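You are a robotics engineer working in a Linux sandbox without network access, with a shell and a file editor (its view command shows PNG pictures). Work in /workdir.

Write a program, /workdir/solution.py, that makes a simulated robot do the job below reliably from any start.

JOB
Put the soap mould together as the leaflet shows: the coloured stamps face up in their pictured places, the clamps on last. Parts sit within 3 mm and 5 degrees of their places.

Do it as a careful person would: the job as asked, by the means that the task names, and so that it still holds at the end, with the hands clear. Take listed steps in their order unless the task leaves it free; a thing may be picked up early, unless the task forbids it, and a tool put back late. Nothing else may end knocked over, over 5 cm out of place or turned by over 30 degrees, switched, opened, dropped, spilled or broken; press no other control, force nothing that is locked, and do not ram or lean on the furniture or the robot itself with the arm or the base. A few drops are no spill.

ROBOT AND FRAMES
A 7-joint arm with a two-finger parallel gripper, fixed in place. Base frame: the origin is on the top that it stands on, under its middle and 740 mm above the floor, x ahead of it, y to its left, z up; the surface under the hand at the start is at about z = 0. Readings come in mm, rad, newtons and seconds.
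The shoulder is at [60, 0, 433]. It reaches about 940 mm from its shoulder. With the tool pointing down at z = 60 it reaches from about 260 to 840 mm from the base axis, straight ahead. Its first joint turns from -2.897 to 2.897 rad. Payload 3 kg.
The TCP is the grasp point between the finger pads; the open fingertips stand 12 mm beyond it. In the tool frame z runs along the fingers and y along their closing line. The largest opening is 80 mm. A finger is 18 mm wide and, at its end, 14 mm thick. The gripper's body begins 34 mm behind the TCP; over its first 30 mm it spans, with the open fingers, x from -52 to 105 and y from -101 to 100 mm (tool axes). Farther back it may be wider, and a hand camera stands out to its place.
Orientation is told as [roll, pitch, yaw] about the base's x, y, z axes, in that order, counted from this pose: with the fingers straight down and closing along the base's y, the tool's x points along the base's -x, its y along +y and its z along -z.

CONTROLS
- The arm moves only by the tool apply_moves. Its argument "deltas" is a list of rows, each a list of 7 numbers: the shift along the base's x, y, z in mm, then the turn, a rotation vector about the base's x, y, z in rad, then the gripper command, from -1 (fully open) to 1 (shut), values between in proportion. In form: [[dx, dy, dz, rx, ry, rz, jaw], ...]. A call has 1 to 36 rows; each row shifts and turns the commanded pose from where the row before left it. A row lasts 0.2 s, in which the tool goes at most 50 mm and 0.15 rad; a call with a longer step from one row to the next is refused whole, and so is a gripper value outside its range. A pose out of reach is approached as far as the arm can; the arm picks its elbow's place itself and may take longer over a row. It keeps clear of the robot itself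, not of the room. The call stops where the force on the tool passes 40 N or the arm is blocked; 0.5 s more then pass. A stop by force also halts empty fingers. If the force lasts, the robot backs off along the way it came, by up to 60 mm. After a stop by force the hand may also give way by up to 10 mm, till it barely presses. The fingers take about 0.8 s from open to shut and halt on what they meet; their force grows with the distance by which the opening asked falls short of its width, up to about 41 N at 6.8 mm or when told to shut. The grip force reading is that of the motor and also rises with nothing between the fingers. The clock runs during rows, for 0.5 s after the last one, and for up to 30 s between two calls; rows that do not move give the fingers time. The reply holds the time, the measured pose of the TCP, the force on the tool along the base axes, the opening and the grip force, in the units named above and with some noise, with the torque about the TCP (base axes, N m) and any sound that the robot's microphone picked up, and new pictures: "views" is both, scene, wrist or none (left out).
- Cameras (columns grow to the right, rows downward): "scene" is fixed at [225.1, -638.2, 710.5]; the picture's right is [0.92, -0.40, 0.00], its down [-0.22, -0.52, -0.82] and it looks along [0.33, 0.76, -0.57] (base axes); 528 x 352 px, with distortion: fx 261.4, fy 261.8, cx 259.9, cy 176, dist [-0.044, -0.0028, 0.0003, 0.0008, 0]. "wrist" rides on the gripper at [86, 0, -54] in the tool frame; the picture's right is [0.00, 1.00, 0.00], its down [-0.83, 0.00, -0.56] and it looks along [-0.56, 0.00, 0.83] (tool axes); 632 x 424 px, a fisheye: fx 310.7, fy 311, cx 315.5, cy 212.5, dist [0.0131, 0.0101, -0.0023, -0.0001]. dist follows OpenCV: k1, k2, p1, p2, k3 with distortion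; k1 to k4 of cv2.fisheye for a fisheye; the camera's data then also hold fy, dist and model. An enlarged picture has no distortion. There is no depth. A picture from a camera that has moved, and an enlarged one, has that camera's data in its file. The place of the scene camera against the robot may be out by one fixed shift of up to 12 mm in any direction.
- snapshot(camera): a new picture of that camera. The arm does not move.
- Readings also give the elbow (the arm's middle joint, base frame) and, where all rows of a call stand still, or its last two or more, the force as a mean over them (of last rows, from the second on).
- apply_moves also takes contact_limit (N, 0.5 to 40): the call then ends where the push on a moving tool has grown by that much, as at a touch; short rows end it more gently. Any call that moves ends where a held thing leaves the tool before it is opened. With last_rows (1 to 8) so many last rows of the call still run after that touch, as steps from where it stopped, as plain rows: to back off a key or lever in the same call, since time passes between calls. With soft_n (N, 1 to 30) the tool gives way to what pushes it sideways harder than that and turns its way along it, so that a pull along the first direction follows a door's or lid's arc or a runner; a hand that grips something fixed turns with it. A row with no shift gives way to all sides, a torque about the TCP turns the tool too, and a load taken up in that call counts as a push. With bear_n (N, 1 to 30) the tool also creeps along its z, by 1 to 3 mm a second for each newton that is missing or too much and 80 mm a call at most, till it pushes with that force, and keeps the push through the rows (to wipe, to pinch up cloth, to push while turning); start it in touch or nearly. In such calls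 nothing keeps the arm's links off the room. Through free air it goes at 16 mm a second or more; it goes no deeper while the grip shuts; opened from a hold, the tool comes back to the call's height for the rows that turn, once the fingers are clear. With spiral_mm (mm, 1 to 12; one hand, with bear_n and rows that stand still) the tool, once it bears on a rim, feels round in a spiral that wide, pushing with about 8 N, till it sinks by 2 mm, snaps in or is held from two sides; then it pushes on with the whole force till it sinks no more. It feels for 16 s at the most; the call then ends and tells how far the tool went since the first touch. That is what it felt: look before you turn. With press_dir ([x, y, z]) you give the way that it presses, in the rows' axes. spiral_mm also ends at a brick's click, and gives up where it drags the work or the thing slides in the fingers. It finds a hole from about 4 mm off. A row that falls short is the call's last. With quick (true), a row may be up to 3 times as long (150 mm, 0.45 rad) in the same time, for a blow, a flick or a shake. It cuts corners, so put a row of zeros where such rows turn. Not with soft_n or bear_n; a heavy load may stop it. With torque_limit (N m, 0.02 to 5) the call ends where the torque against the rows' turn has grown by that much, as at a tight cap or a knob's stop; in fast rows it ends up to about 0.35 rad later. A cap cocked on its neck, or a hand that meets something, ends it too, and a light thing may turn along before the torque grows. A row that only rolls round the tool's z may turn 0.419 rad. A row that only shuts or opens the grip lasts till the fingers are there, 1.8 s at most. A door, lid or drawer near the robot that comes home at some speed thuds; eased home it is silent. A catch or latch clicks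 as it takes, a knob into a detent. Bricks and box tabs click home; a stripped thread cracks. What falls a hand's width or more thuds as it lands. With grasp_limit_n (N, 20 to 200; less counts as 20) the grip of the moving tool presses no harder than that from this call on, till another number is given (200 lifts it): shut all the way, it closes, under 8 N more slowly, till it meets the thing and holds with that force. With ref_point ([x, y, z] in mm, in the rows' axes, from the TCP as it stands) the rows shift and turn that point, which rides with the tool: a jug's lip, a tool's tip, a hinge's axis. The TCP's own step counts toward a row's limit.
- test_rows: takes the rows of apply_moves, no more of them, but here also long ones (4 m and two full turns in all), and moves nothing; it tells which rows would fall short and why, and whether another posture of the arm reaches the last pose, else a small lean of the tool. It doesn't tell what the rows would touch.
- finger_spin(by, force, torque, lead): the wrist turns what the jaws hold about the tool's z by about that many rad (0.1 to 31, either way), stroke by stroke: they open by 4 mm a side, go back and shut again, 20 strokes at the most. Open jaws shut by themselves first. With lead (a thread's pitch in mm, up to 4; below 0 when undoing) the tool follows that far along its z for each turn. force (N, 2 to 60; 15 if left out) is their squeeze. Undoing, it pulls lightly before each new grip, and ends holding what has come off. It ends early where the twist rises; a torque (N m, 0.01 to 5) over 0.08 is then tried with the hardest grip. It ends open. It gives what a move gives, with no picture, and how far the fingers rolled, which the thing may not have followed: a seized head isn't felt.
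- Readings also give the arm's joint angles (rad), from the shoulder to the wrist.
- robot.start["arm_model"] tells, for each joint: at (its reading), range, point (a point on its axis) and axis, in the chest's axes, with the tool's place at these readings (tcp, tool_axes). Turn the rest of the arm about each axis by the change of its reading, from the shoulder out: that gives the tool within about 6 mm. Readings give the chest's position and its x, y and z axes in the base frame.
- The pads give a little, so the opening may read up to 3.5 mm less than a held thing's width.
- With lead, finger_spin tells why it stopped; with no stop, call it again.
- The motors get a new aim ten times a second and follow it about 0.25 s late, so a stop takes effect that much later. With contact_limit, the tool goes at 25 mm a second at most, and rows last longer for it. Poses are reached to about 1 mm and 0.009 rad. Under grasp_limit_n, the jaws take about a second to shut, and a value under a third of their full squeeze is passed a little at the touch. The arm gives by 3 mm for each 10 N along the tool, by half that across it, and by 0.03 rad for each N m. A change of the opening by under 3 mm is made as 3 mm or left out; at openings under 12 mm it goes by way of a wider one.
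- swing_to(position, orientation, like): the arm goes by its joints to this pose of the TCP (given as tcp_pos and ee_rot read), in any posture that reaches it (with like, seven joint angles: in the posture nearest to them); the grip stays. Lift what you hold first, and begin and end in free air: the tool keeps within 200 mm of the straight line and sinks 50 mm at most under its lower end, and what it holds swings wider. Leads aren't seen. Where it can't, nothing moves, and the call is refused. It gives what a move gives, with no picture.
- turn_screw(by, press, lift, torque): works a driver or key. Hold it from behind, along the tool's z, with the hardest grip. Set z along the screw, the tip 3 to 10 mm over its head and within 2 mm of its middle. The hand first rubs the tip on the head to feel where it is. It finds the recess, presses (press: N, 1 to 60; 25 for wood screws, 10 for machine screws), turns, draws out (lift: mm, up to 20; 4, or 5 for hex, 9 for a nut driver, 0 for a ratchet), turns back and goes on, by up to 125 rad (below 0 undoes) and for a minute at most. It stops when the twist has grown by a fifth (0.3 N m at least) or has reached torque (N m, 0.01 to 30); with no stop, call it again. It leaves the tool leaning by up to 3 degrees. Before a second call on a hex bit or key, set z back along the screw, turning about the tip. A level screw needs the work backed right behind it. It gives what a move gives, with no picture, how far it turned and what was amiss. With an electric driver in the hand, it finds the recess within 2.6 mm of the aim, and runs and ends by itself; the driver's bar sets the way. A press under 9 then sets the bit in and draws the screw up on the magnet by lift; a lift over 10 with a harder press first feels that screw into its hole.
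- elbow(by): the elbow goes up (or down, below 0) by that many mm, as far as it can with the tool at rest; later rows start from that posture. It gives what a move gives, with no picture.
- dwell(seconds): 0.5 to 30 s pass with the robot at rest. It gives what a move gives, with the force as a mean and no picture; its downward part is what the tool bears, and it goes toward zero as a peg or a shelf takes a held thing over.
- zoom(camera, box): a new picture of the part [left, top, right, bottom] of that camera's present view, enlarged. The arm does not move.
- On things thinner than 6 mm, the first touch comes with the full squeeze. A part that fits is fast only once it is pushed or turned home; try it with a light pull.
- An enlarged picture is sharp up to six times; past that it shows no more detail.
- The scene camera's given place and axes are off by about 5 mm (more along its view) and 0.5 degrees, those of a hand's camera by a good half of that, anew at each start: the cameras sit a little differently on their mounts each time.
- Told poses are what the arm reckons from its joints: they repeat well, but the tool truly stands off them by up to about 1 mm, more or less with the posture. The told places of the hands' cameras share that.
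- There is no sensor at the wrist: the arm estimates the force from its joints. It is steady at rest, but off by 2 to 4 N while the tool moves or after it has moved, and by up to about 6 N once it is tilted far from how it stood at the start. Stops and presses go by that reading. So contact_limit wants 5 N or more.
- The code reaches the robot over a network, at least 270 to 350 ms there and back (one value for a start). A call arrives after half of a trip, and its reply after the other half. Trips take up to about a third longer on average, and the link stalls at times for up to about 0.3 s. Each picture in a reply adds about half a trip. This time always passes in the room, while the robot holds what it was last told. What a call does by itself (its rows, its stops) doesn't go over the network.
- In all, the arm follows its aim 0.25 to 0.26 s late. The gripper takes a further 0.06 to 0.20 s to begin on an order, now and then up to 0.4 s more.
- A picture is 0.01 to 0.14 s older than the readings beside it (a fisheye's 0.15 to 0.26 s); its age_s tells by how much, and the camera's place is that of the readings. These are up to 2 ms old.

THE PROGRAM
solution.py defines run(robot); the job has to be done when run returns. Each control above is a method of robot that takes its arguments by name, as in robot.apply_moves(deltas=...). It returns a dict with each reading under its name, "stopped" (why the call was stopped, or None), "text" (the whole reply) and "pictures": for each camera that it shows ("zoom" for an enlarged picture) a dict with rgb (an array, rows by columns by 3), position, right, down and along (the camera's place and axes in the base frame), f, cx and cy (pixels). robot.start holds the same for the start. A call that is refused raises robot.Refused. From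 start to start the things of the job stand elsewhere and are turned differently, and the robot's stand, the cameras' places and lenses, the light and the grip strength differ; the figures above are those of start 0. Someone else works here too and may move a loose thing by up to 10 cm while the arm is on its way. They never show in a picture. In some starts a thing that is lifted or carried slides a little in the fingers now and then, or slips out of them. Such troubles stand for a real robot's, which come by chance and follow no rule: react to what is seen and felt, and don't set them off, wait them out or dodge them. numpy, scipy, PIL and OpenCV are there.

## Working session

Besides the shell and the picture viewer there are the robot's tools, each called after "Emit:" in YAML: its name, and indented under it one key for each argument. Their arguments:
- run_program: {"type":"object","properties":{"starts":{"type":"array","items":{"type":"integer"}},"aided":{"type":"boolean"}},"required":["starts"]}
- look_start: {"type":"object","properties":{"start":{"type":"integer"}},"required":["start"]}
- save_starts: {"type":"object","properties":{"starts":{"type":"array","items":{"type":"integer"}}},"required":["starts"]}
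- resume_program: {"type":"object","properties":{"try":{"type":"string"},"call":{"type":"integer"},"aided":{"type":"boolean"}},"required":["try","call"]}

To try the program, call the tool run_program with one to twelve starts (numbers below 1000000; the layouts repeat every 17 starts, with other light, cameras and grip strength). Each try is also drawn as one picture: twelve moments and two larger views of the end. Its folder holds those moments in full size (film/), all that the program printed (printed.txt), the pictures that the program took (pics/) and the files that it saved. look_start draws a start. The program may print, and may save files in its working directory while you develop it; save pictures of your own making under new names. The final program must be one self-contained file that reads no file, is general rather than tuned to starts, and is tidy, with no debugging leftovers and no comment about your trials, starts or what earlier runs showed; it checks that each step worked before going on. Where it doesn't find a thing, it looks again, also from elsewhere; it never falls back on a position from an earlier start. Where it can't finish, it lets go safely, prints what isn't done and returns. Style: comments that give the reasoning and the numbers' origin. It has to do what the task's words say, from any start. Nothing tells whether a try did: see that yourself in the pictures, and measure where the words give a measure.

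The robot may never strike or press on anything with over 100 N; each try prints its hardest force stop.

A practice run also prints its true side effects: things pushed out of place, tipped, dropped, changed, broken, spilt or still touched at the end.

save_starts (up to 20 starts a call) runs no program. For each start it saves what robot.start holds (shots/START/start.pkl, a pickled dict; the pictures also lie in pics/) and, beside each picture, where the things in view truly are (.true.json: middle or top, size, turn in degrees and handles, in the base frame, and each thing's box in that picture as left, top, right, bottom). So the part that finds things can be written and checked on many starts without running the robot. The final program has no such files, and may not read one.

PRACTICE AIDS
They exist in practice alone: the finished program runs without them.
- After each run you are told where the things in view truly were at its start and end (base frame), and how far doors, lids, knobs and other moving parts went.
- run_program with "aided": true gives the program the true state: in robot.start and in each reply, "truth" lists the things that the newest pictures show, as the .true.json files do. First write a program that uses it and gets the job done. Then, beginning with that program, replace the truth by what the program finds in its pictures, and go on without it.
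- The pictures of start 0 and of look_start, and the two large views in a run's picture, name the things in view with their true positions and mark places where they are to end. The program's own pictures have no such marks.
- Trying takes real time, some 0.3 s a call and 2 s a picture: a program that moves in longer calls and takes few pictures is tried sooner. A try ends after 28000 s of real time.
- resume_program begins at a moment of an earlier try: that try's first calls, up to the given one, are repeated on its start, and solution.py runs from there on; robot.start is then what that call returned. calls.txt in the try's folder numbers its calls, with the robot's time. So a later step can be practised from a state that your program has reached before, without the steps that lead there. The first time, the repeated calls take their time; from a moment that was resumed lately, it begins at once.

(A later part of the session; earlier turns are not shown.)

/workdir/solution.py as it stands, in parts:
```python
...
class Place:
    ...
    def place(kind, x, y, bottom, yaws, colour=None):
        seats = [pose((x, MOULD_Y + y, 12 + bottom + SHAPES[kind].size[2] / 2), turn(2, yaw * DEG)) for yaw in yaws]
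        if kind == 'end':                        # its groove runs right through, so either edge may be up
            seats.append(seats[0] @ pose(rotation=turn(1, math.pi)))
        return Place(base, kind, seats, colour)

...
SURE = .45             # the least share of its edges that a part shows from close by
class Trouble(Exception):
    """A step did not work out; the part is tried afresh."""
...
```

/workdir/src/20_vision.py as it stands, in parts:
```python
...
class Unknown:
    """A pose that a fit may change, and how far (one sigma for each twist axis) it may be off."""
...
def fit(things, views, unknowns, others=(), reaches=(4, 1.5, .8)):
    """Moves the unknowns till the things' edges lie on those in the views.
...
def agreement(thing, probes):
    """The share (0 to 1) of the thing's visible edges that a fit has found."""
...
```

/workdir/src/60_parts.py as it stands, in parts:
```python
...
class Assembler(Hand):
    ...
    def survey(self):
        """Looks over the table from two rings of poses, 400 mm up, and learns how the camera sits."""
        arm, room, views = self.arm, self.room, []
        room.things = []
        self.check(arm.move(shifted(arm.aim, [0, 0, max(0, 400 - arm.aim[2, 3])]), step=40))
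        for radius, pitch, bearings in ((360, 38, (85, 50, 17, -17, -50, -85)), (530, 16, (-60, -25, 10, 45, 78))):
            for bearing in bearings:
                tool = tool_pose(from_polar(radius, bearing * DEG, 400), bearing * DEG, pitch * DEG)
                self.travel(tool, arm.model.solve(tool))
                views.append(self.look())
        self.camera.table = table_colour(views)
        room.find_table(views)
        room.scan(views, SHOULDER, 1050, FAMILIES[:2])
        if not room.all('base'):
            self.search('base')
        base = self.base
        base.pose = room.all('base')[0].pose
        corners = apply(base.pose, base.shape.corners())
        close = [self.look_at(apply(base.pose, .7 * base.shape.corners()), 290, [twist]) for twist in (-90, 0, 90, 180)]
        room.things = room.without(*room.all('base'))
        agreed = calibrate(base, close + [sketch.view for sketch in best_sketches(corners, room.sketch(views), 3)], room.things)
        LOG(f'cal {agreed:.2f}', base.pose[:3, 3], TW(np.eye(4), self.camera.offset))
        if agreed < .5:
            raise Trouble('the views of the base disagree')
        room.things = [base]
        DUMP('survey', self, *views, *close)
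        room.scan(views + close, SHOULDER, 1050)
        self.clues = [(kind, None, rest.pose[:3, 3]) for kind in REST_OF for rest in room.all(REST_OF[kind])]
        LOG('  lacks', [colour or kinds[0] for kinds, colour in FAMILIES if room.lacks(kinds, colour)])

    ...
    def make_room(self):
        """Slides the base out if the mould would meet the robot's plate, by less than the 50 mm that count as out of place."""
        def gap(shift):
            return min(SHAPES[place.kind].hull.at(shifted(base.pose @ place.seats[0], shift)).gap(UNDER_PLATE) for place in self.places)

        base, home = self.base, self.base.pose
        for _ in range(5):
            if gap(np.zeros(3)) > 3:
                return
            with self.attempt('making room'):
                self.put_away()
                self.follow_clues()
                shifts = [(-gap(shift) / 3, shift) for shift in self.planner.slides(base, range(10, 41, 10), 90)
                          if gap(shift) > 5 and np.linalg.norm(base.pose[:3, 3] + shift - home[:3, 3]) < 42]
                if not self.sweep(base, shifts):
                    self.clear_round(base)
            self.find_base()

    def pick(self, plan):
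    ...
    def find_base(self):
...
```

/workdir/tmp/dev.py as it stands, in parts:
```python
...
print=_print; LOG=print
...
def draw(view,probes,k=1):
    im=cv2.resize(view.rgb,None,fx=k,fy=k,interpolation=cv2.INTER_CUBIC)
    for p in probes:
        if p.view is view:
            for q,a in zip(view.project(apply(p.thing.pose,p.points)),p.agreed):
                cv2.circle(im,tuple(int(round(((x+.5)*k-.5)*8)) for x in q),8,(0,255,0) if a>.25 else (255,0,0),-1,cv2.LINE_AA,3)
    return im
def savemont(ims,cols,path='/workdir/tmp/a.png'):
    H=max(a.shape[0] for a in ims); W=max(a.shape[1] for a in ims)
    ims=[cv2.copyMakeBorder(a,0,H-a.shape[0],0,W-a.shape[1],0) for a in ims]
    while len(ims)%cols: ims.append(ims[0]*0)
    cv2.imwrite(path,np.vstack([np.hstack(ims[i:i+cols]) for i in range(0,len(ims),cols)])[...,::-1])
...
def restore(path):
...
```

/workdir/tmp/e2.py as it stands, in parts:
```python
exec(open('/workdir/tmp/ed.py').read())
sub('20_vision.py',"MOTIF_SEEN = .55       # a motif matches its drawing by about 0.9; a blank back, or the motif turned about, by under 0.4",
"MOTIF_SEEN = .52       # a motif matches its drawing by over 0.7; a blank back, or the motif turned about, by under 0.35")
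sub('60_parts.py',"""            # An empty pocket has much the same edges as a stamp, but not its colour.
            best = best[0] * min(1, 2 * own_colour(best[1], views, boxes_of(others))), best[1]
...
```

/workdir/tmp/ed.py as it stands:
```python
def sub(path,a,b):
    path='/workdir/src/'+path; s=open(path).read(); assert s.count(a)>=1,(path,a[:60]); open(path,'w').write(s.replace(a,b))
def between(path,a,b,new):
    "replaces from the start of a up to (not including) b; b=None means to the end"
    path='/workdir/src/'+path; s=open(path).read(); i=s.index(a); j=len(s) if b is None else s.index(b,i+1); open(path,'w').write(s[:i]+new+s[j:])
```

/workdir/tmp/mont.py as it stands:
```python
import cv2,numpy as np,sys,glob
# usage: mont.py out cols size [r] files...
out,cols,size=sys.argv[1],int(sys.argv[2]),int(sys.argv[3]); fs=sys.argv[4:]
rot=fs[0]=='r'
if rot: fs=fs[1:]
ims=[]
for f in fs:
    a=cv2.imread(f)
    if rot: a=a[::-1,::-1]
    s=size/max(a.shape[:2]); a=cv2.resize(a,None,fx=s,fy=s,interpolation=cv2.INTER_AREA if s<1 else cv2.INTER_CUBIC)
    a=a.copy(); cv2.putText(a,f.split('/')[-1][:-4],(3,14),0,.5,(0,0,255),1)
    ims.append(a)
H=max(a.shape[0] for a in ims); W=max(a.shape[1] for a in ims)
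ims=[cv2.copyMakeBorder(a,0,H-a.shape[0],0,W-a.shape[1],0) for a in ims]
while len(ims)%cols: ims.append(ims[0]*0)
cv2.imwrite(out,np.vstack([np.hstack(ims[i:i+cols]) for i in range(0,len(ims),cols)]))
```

```bash
cd /workdir && cat tmp/lg.sh; sed -n 1,48p runs/071_start172/log.txt | cut -c1-150; echo ......; awk '/^(\[[a-z0-9]*\])*clamp/{f=1} f' runs/071_start172/log.txt | grep -v "sight\|true-est" | cut -c1-160 | head -90
```

```text
#!/bin/bash
# lg.sh RUN PATTERN [N]: compact log from the first line matching PATTERN
sed -e 's/\[m[0-9]*\]//g' -e 's/  */ /g' -e 's/\[ /[/g' -e 's/ \]/]/g' -e 's/-0\. /0 /g' -e 's/\. / /g' /workdir/runs/$1/log.txt | awk -v p="$2" '$0~p{f=1} f' | head -${3:-40} | cut -c1-${W:-150}
cal 0.55 [447.8  45.9  12. ] [-2.2  0.5  6.1 -0.3 -0.2  0.2]
[d1]  lacks ['long rest']
pink stamp t=306
[d2]  inspect 0.89 [516.9  56.6  25.3] up [-0. -0.  1.] [ 0.1 -0.4  0.3 -0.4 -1.2 -0.2]
orange stamp t=340
[d3]  inspect 0.86 [394.3 325.4   4.9] up [-0. -0. -1.] [  -0.8   -1.1   -0.  -179.8   -0.3    0.1]
  plan 16.7 aside [  3.    0.  -14.4] lean 30 bite 6
[d4]  near 0.80 [-0.4 -0.4 -0.6 -0.   0.  -0.2]
  width 35.0
  refused 7 [ 0.6  0.5  0.1  2.1  0.2  1.  -2.9] [ 1.3  0.5 -0.2  2.2 -1.   1.2 -0.4] [396.7 325.6 173.9] [378.6 339.  175. ]
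[d5]  held 0.75 [ 0.5  0.4  0.6 -0.   0.  -0. ]
    true-est [ 0.6 -0.5 -0.4] tilt 90 est 90.0
[d6]  gone clamp [641.1 234.4  14.5]
  inspect 0.80 [388.9 329.3  27.8] up [ 1. -0. -0.] [-0.2  0.1  0.   0.1 -0.3  0.4]
    true-est [ 0.2 -0.6 -0.4] tilt 90 est 89.7
  plan 9.6 aside [ 3.   0.  10.4] lean 60 bite 10
[d7]  near 0.72 [ 0.2 -0.  -0.6 -0.2 -0.5 -0.4]
  width 35.0
[d8]  held 0.63 [-0.5 -0.2 -0.1 -0.4 -0.5 -0.1]
  held again 0.89 [-0.9 -0.2  0.2 -0.4  0.7 -0.1]
    true-est [ 0.8 -0.2  0.1] tilt 1 est 0.5
[d9]  inspect 0.89 [388.9 328.9   5.3] up [0. 0. 1.] [  0.1   0.   -0.2   0.2   2.5 179.5]
    true-est [-0.1 -0.   0.7] tilt 0 est 1.6
  plan 3.2 seat [ 0.   0.  11.5] lean 2 bite 6
[d10]  near 0.84 [ 0.5  0.2 -0.3 -1.6 -0.1  0.1]
  width 34.8
[d11]  held 0.84 [ 0.3 -0.6 -0.5  0.  -0.4  0.1]
    true-est [-1.1  0.2  0.9] tilt 0 est 0.5
[m1]  locate 0.60 0 0 [-0.   0.6 -0.4 -0.   0.   0. ]
[d12]  held 0.75 [ 0.3  0.   1.   0.1 -1.6  0.1]
    true-est [-0.9  0.4 -0.2] tilt 1 est 1.5
[m2]  try (0.8, 0, 0) above 11.5/inf beside 1.1 [ 1.   0.  10.7  0.3 -1.4  0.1] None [1.4, 0.0, 0.1]
[d13]  held 0.85 [-0.3 -0.1 -0.5 -0.   1.4 -0.2]
    true-est [-0.1  0.2  0.7] tilt 2 est 1.4
[m3]  try (0.8, 0, 0) above 0.6/1.8 beside 0.6 [ 0.2  0.4 -0.2 -0.   1.5 -0.4] None [2.5, -2.9, 4.4]
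[d14][m4]  sight orange stamp 0.81 0.7 
yellow stamp t=519
[d15]  inspect 0.80 [250.9 -49.3   4.5] up [ 0. -0.  1.] [  0.2   1.5  -0.3   0.   -0.5 179.8]
    true-est [ 0.3 -0.1  1.5] tilt 0 est 0.4
  plan 8.8 aside [ 0.  -2.1 13.9] lean 20 bite 6
[d16]  near 0.85 [-0.6 -0.3  0.  -0.   0.   0.4]
  width 55.2
[d17]  held 0.86 [ 0.  -0.4  0.  -0.7 -0.  -0.2]
    true-est [0.6 0.5 0.5] tilt 0 est 0.8
[d18]  inspect 0.85 [389.4 328.9   4.9] up [-0. -0.  1.] [-0.1  0.1 -0.6 -1.2  0.2 -0.1]
    true-est [ 0.5 -0.4  1.1] tilt 0 est 1.2
  plan 3.2 seat [ 0.   0.  11.5] lean 1 bite 6
[d19]  near 0.80 [ 0.9 -0.3 -0.4  1.  -0.5  0. ]
......
clamp t=1393
[d103]  inspect 0.39 [647.5 231.7  20. ] up [-0. -0.  1.] [-0.4 -0.3  0.1 -0.1 -0.3 -0.3]
  plan 3.3 seat [-21.    0.   21.4] lean 10 bite 6
[d104]  near 0.72 [-0.  -0.5 -0.2  0.   0.   0.1]
  width 11.3
  STOP the held thing left the tool; the commanded pose is now the measured one [630.5 219.2 176. ]
!! clamp: the clamp slipped out
[d105][d106]  inspect 0.41 [676.1 193.   19.9] up [-0. -0.  1.] [-0.   0.  -0.1  0.1 -0.1  0. ]
  plan 6.3 aside [-35.   0.  20.] lean 0 bite 6
[d107]  near 0.57 [ 0.5 -0.3 -0.1  0.  -0.1  0. ]
  width 11.3
[d108]  held 0.82 [ 0.  -0.8 -0.5  0.8  0.1 -0. ]
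[d109]  inspect 0.61 [329.5 320.9  15. ] up [0. 0. 1.] [ -0.7  -0.    1.    1.3   2.5 179.8]
  plan 2.5 seat [21.   0.  17.4] lean 9 bite 10
[d110]  near 0.85 [-0.2 -0.1 -1.2  0.   0.7 -0.1]
  width 11.5
[d111]  held 0.77 [ 0.   0.2  0.5 -0.1  0.1 -0.1]
[m78]  locate 0.71 0 0 [ 0.   0.   0.5  0.  -0.1  0.1]
[d112]  held 0.76 [ 0.1  0.  -0.4 -0.1  0.2  0.1]
[m79]  try (0.8, 0, 0) above 29.0/inf beside 1.1 [-0.7 -0.4 28.7 -0.1  0.1  0.3] None [-1.0, -0.5, 1.9]
[d113]  held 0.78 [-0.2 -0.  -0.2 -0.1 -0.1 -0. ]
[m80]  try (0.8, 0, 0) above 15.2/18.2 beside 1.0 [-0.1 -0.5 14.8 -0.1 -0.2 -0.3] None [-0.2, -0.9, 0.0]
[d114]  held 0.77 [ 0.2 -0.3  0.4 -0.   0.1 -0.1]
[m81]  try (0.8, 0, 0) above 5.6/8.5 beside 1.1 [-1.  -0.2  5.6 -0.2  0.  -0.2] None [-1.2, 0.4, 0.8]
clamp t=1551
[d116]  inspect 0.65 [589.5 344.5   6. ] up [ 0. -1. -0.] [-0.1 -0.7 -0.8  0.  -0.1 -0.2]
  plan 17.2 aside [ 13.  -10.9   0. ] lean 30 bite 10
[d117]  near 0.85 [-0.6  0.3  0.4  0.1  0.1  0.4]
  width 27.4
[d118]  held 0.69 [-0.1 -0.  -0.4 -0.   0.1  0. ]
  held again 0.69 [-0.1 -0.  -0.4 -0.   0.1  0. ]
[m83]  locate 0.81 0 0 [ 0.5 -0.3  0.2  0.1  0.  -0.1]
[d119]  held 0.72 [ 0.7 -0.1 -0.1  0.  -0.1 -0.1]
  held again 0.72 [ 0.7 -0.1 -0.1  0.  -0.1 -0.1]
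[m84]  try (0.8, 0, 0) above 22.3/inf beside 1.0 [22.3  0.7  0.5  0.3  0.1 -0. ] None [-0.6, 0.2, 1.2]
[d120]  held 0.73 [ 0.5 -0.1  0.2 -0.1  0.1 -0. ]
[m85]  try (0.8, 0, 0) above 8.2/10.2 beside 0.6 [ 8.1  0.5 -0.6 -0.7  0.2  0.1] None [-0.9, 0.0, 0.4]
[d121]  held 0.73 [-0.   0.1 -0.  -0.1 -0.  -0. ]
[m86]  try (0.8, 0, 0) above 0.6/4.5 beside 0.5 [ 0.5  0.5 -0.6 -0.2  0.2  0.1] None [-0.5, 0.4, 2.2]
[d122]  inspect 0.37 [648.  231.  110.1] up [ 1. -0.  0.] [ 0.  -1.   0.1 -0.7  0.1  0.1]
  plan 10.9 aside [99.   0.   3.9] lean 40 bite 20
[d123]  near 0.90 [-0.1  0.2 -0.8  0.2  0.6 -0.1]
  width 12.0
  STOP stopped in row 6: the held thing left the tool; the commanded pose is now the measured one [646.8 229.9 254.5]
!! clamp: the clamp slipped out
[d124][d125]  inspect 0.66 [626.  371.4   6.1] up [-0.  1. -0.] [ -0.4  -0.3  -0.   -0.2   0.1 179.9]
  plan 17.6 aside [13.  10.9  0. ] lean 30 bite 10
[d126]  near 0.83 [-1.1 -0.  -0.6  0.1 -0.1  0.1]
  width 27.4
[d127]  held 0.65 [-0.4 -2.  -0.1  0.  -0.   1.5]
  held again 0.67 [-2.8  1.8 -0.1 -0.   0.   7.4]
[m87][m88][m89][m90][m91]  locate 0.42 -6 0 [0. 0. 0. 0. 0. 0.]
  found base []
[m92][m93][m94][m95][m96]  locate 0.42 -6 0 [0. 0. 0. 0. 0. 0.]
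[m97][m98][m99][m100][m101]  locate 0.42 -6 0 [0. 0. 0. 0. 0. 0.]
!! clamp: the long rest is not where it was
[d128]  held 0.79 [-0.3 -0.2  0.1  0.1 -0.1  0. ]
[m102][m103][m104][m105][m106]  locate 0.42 -6 0 [0. 0. 0. 0. 0. 0.]
  found base []
[m107][m108][m109][m110][m111]  locate 0.42 -6 0 [0. 0. 0. 0. 0. 0.]
[m112][m113][m114][m115][m116]  locate 0.42 -6 0 [0. 0. 0. 0. 0. 0.]
!! clamp: the long rest is not where it was
[d129]  held 0.71 [-0.3 -0.1  0.1  0.1 -0.   0.2]
  held again 0.71 [-0.3 -0.1  0.1  0.1 -0.   0.2]
[m117][m118][m119][m120][m121]  locate 0.42 -6 0 [0. 0. 0. 0. 0. 0.]
  found base []
[m122][m123][m124][m125][m126]  locate 0.42 -6 0 [0. 0. 0. 0. 0. 0.]
[m127][m128][m129][m130][m131]  locate 0.42 -6 0 [0. 0. 0. 0. 0. 0.]
!! clamp: the long rest is not where it was
[d130]  held 0.48 [ 0.6 -0.  -0.2 -0.   0.1  0. ]
  held again 0.67 [-1.  -5.2 -0.2  0.   0.  -5.1]
[d131]  inspect 0.44 [ 291.4 -404.1  103.3] up [ 1. -0.  0.] [-0.7  1.5  0.3 -0.1  0.1  0.1]
  plan 8.0 aside [13.   0.  14.9] lean 60 bite 14
[d132]  near 0.89 [ 0.7 -0.2 -0.6 -0.   0.  -0.1]
  width 11.5
[d133]  held 0.41 [-0.6  0.2  0.3 -0.   0.1  0.2]
  held again 0.72 [-20.7  -0.3   5.6   0.1  -0.4  -0.2]
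[d134]  inspect 0.59 [ 218.9 -437.4   14. ] up [ 0. -0.  1.] [  0.4  -0.6  -0.    0.   -0.4 179.9]
  plan 2.5 seat [21.   0.  17.4] lean 10 bite 10
[d135]  near 0.76 [-0.1 -0.1 -0.2  0.   0.  -0. ]
  width 11.5
[d136]  held 0.77 [ 1.3  0.3  0.2 -0.1  0.1 -0.2]
[m132]  locate 0.76 0 0 [-0.2 -0.2 -1.2  0.   0.2 -0.1]
[d137]  held 0.74 [-0.2 -0.1  0.3 -0.   0.5  0.2]
[m133]  try (0.8, 0, 0) above 30.1/inf beside 1.1 [-0.9 -0.2 29.2 -0.2  0.5  0. ] None [-1.1, -1.3, 0.3]
[d138]  held 0.76 [-0.  -0.3 -0.4  0.1 -0.3 -0.1]
[m134]  try (0.8, 0, 0) above 14.8/18.2 beside 0.7 [-0.2 -0.2 14.  -0.  -0.4 -0.2] None [-0.8, 0.1, 0.9]
[d139]  held 0.76 [-0.1  0.1  0.1 -0.1 -0.3  0. ]
[m135]  try (0.8, 0, 0) above 6.0/8.5 beside 0.7 [-0.6 -0.2  5.4 -0.2 -0.3  0.1] None [0.5, -0.5, -0.6]
[m137]  locate 0.62 0 0 [ 0.2  0.9 -0.5  0.1  0.1  0. ]
```

```bash
cd /workdir && R=runs/071_start172; grep -n "sight blue" $R/log.txt | head -2; n=$(grep -B3 "^\(\[[a-z0-9]*\]\)*side t" $R/log.txt | head -1 >/dev/null; awk '/side t=/{exit} {print}' $R/log.txt | grep -o "\[m[0-9]*\]" | tail -1 | tr -d '[]'); python3 tmp/mont.py tmp/a.png 2 700 $R/$n.jpg $R/m83.jpg $R/m87.jpg $R/m92.jpg
```

```text
114:[d43][m22]  sight blue stamp 0.86 0.7 
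122:  sight blue stamp 0.91 0.6 
```

View /workdir/tmp/a.png

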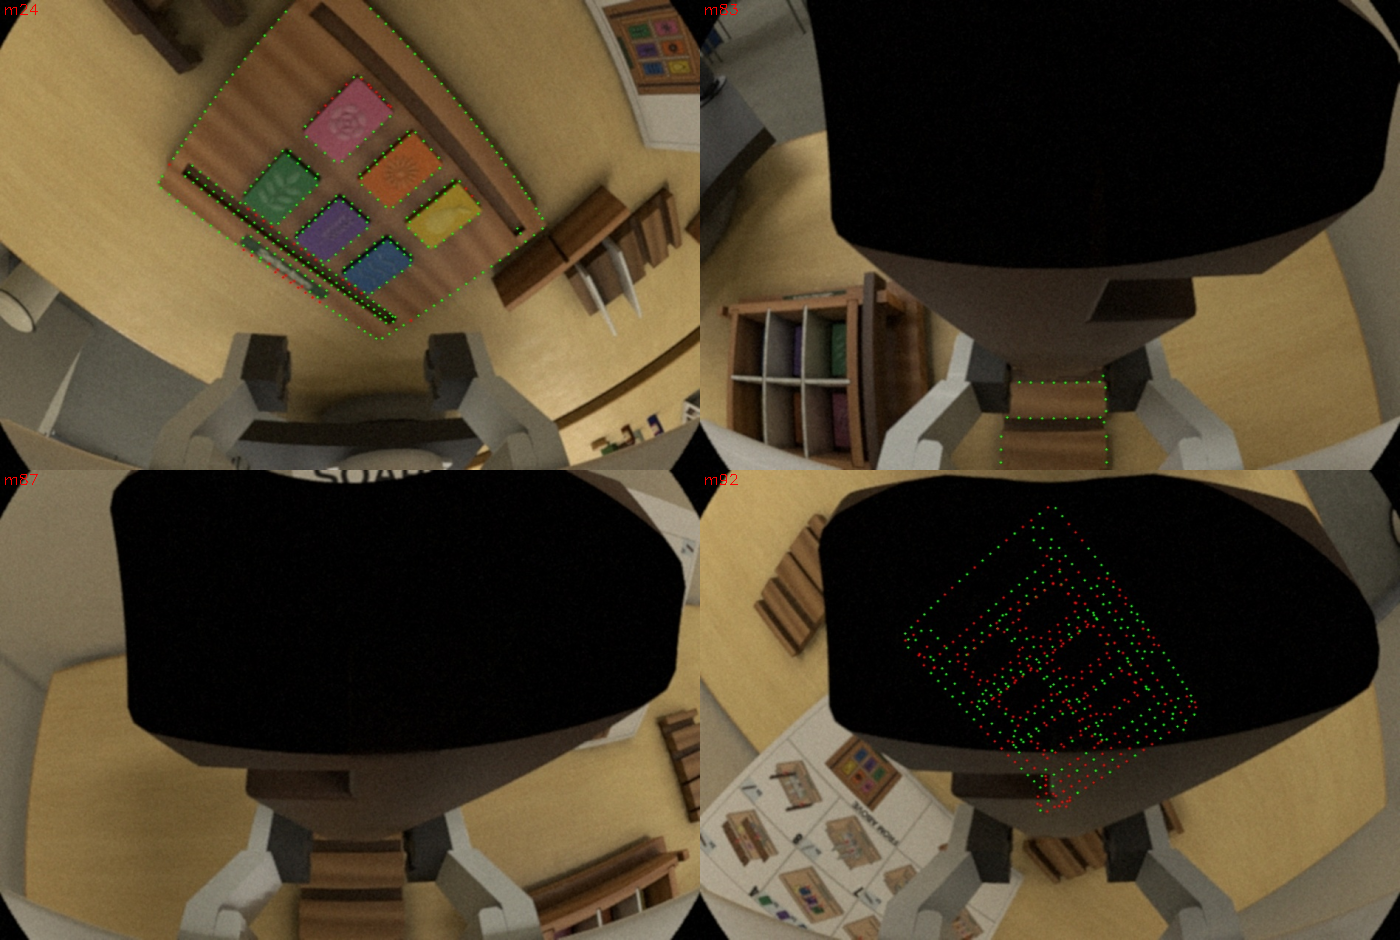

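```bash
cd /workdir && grep -H "^cal\|\]cal" runs/0[4-7]*/log.txt | sed 's/runs\///; s/\/log.txt:/ /' | sort -k3 | awk '{print $1,$3,$7,$8,$9,$10}' | head -8; grep -H "cal 0" runs/0[4-7]*/log.txt | wc -l; cat > tmp/c172.py <<'E'
exec(open('/workdir/tmp/dev.py').read())
a,vs=restore('runs/071_start172/d1')
b=a.base
pr=fit([b],vs[-4:],[Unknown(v,'error',[.3,.3,.3,.0007,.0007,.0007]) for v in vs[-4:]],[],(2,1.2,.8))
print(agreement(b,pr),[round(agreement(b,[p]),2) for p in pr])
savemont([draw(v,pr,1.2) for v in vs[-4:]],2)
E
python3 tmp/c172.py
```

```text
055_start1026 0.55 ] [1.9 1.5 1.1
071_start172 0.55 ] [-2.2 0.5 6.1
043_start137 0.56 ] [ 1.7 -0.5
062_start1052 0.56 ] [ 2. 0.3
044_start147 0.56 ] [ 1.1 -0.7
044_start149 0.57 12. ] [ 0.4
045_start159 0.57 ] [ 2.5 5.
062_start1040 0.57 ] [3.1 1. 3.
74
0.5620607742786893 [np.float64(0.54), np.float64(0.55), np.float64(0.56), np.float64(0.6)]
```

View /workdir/tmp/a.png

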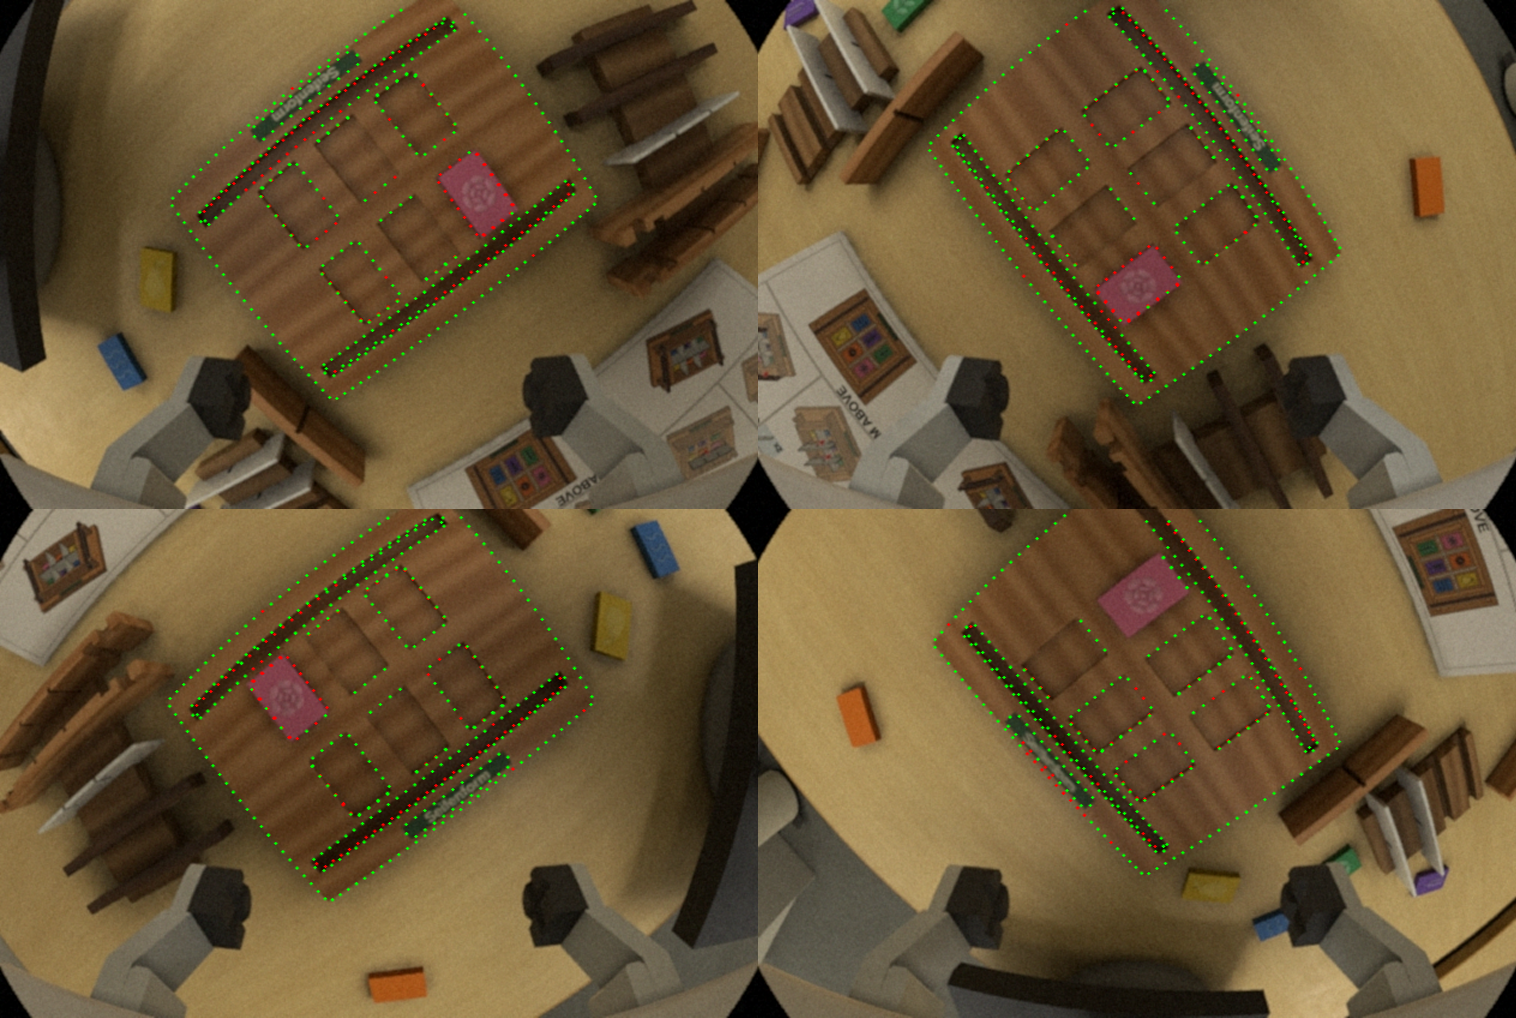

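```bash
cd /workdir && cat > tmp/e3.py <<'E'
exec(open('/workdir/tmp/ed.py').read())
sub('60_parts.py',"        if agreed < .5:\n","        if agreed < SURE:\n")
sub('60_parts.py',"""            self.find_base()
            raise Trouble(f'the {target.place.holder.name} is not where it was')""","""            if target.place.holder is self.base:         # a plank on its way into a rest may fill the camera's view
                self.find_base()
            raise Trouble(f'the {target.place.holder.name} is not where it was')""")
E
python3 tmp/e3.py && python3 final.py && python3 tmp/unused.py; cp solution.py tmp/solution_v17.py; rm -rf tmp/src_v17; cp -r src tmp/src_v17; grep -n "LOG\|DUMP\|SAVE(\|TRUE(\|NOTE(\|VERBOSE\|open(\|pickle" solution.py; wc -l solution.py; diff tmp/solution_v16.py solution.py | head -120; df -h /workdir | tail -1
```

```text
unused def __add__
unused def __len__
unused const _
142 15 2539
2538 solution.py
348,352c348,357
< # Three motifs have a top: it is raised at these points (x, +-y) and flat at those opposite.
< # The rose, the daisy and the waves look the same either way round.
< MOTIF_MARKS = {'yellow': ((-7, 9), (-9, 8), (-11, 7.5)),        # the pear's belly
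<                'green': ((19, 2), (20, 2), (21, 1.8)),          # the sprig's top leaf
<                'purple': ((12, 4), (15.5, 4), (19, 4))}         # the lavender's upper blossoms
---
> # The stamps' motifs as strokes: (width, points as x + yj).  They are a rose, a daisy, a pear, a sprig, lavender and waves.
> MOTIFS = {'pink': [(5.5, np.array([10.5 - 2.7j, 10.5 + 2.7j]) * 1j ** (k / 3)) for k in range(1, 12, 2)]
>                   + [(3.7, np.array([5 - 1.8j, 5 + 1.8j]) * 1j ** (k + .5)) for k in range(4)],
>           'orange': [(7, [0, 0])] + [(2.4, np.array([6j, 13j]) * 1j ** (k / 3.5)) for k in range(14)],
>           'yellow': [(23, [-6, -6]), (15.5, [0, 4.5]), (5, [15.5 - 3.5j, 19 - 9.5j])],
>           'green': [(7, [14, 20.5]), (1.8, [-21, 11])]
>                    + [(5.5, [x + 3.5j * s, x + 4.5 + 10.5j * s]) for x in (-14, -4, 6) for s in (-1, 1)],
>           'purple': [(12, [-1, 16]), (2, [-22, 0])],
>           'blue': [(3, np.array([1.5 + 13j, -2 + 5j, 2 - 5j, -1.5 - 13j]) + x) for x in (-12, 0, 12)]}
> EITHER_WAY = ('pink', 'orange', 'blue')                                 # these motifs look the same after half a turn
376c381
<     stamps = [[place('stamp', x, y, -POCKET_DEPTH, [90] if colour in MOTIF_MARKS else [90, -90], colour)
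---
>     stamps = [[place('stamp', x, y, -POCKET_DEPTH, [90, -90] if colour in EITHER_WAY else [90], colour)
727c732
< MOTIF_CONTRAST = .07   # half of what the faintest motif shows against its face
---
> MOTIF_SEEN = .52       # a motif matches its drawing by over 0.7; a blank back, or the motif turned about, by under 0.35
730,734c735,746
< def paleness(stamp, view, points):
<     """The raised motif is paler than the stamp's face, in light and shade alike."""
<     on_top = np.c_[points, np.full(len(points), np.sign(stamp.pose[2, 2]) * stamp.shape.size[2] / 2)]
<     values = sample(view.log, view.project(apply(stamp.pose, on_top)))
<     return values.min(1) - values.max(1)
---
> def motif_match(stamp, view):
>     """How well (-1 to 1) the view shows the stamp's motif where its model has it.
> 
>     The raised motif is paler than the face.  Sheen pales a blank back as much, so only detail of 1 to 3 mm counts.
>     """
>     y, x = np.mgrid[-60:61, -100:101] / 4                          # the face without its rim, at 4 px a mm
>     values = sample(view.log, view.project(apply(stamp.pose, np.dstack([x, y, np.full(x.shape, 6)]))))
>     pale, drawn = values.min(2) - values.max(2), np.zeros(x.shape, np.float32)
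>     for width, points in MOTIFS[stamp.colour]:
>         cv2.polylines(drawn, [np.int32(4 * np.c_[np.real(points), np.imag(points)] + [100.5, 60.5])], False, 1, round(4 * width))
>     pale, drawn = (cv2.GaussianBlur(image, (0, 0), 4) - cv2.GaussianBlur(image, (0, 0), 12) for image in (pale, drawn))
>     return cv2.matchTemplate(pale, drawn[8:-8, 8:-8], cv2.TM_CCOEFF_NORMED).max()          # the model may be 2 mm off
745,754c757,759
<     """Turns the model of a flat-lying stamp so that its motif is where the picture shows it."""
<     field = np.array(list(itertools.product(np.arange(-20, 21), np.arange(-12, 13))))
<     plain = np.percentile(paleness(stamp, view, field), [40, 94])
<     face_up = plain[1] - plain[0] > MOTIF_CONTRAST
<     if face_up != (stamp.pose[2, 2] > 0):
<         stamp.pose = stamp.pose @ pose(rotation=turn(0, math.pi))
<     if face_up and stamp.colour in MOTIF_MARKS:
<         marks = np.array([(x + dx, s * y) for x, y in MOTIF_MARKS[stamp.colour] for s in (-1, 1) for dx in (-1, 0, 1)])
<         if paleness(stamp, view, marks).mean() < paleness(stamp, view, -marks).mean():
<             stamp.pose = stamp.pose @ pose(rotation=turn(2, math.pi))
---
>     """Turns the model of a flat-lying stamp so that its motif is where the picture shows it, or else underneath."""
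>     trials = [Thing('stamp', stamp.pose @ pose(rotation=half), stamp.colour) for half in HALF_TURNS]
>     stamp.pose = max(trials, key=lambda trial: motif_match(trial, view) if trial.pose[2, 2] > 0 else MOTIF_SEEN).pose
1891c1896
<         if agreed < .5:
---
>         if agreed < SURE:
2189c2194,2195
<             self.find_base()
---
>             if target.place.holder is self.base:         # a plank on its way into a rest may fill the camera's view
>                 self.find_base()
2321,2322c2327,2329
<             # An empty pocket has much the same edges as a stamp, but not its colour.
<             best = best[0] * min(1, 2 * own_colour(best[1], views, boxes_of(others))), best[1]
---
>             # An empty pocket has much the same edges as a stamp, but not its colour.  A newly put stamp has to show its motif too.
>             face_up = bool(place.part) or max(motif_match(best[1], view) for view in views) > MOTIF_SEEN
>             best = best[0] * face_up * min(1, 2 * own_colour(best[1], views, boxes_of(others))), best[1]
/dev/vda        252G   12G   71G  14% /
```

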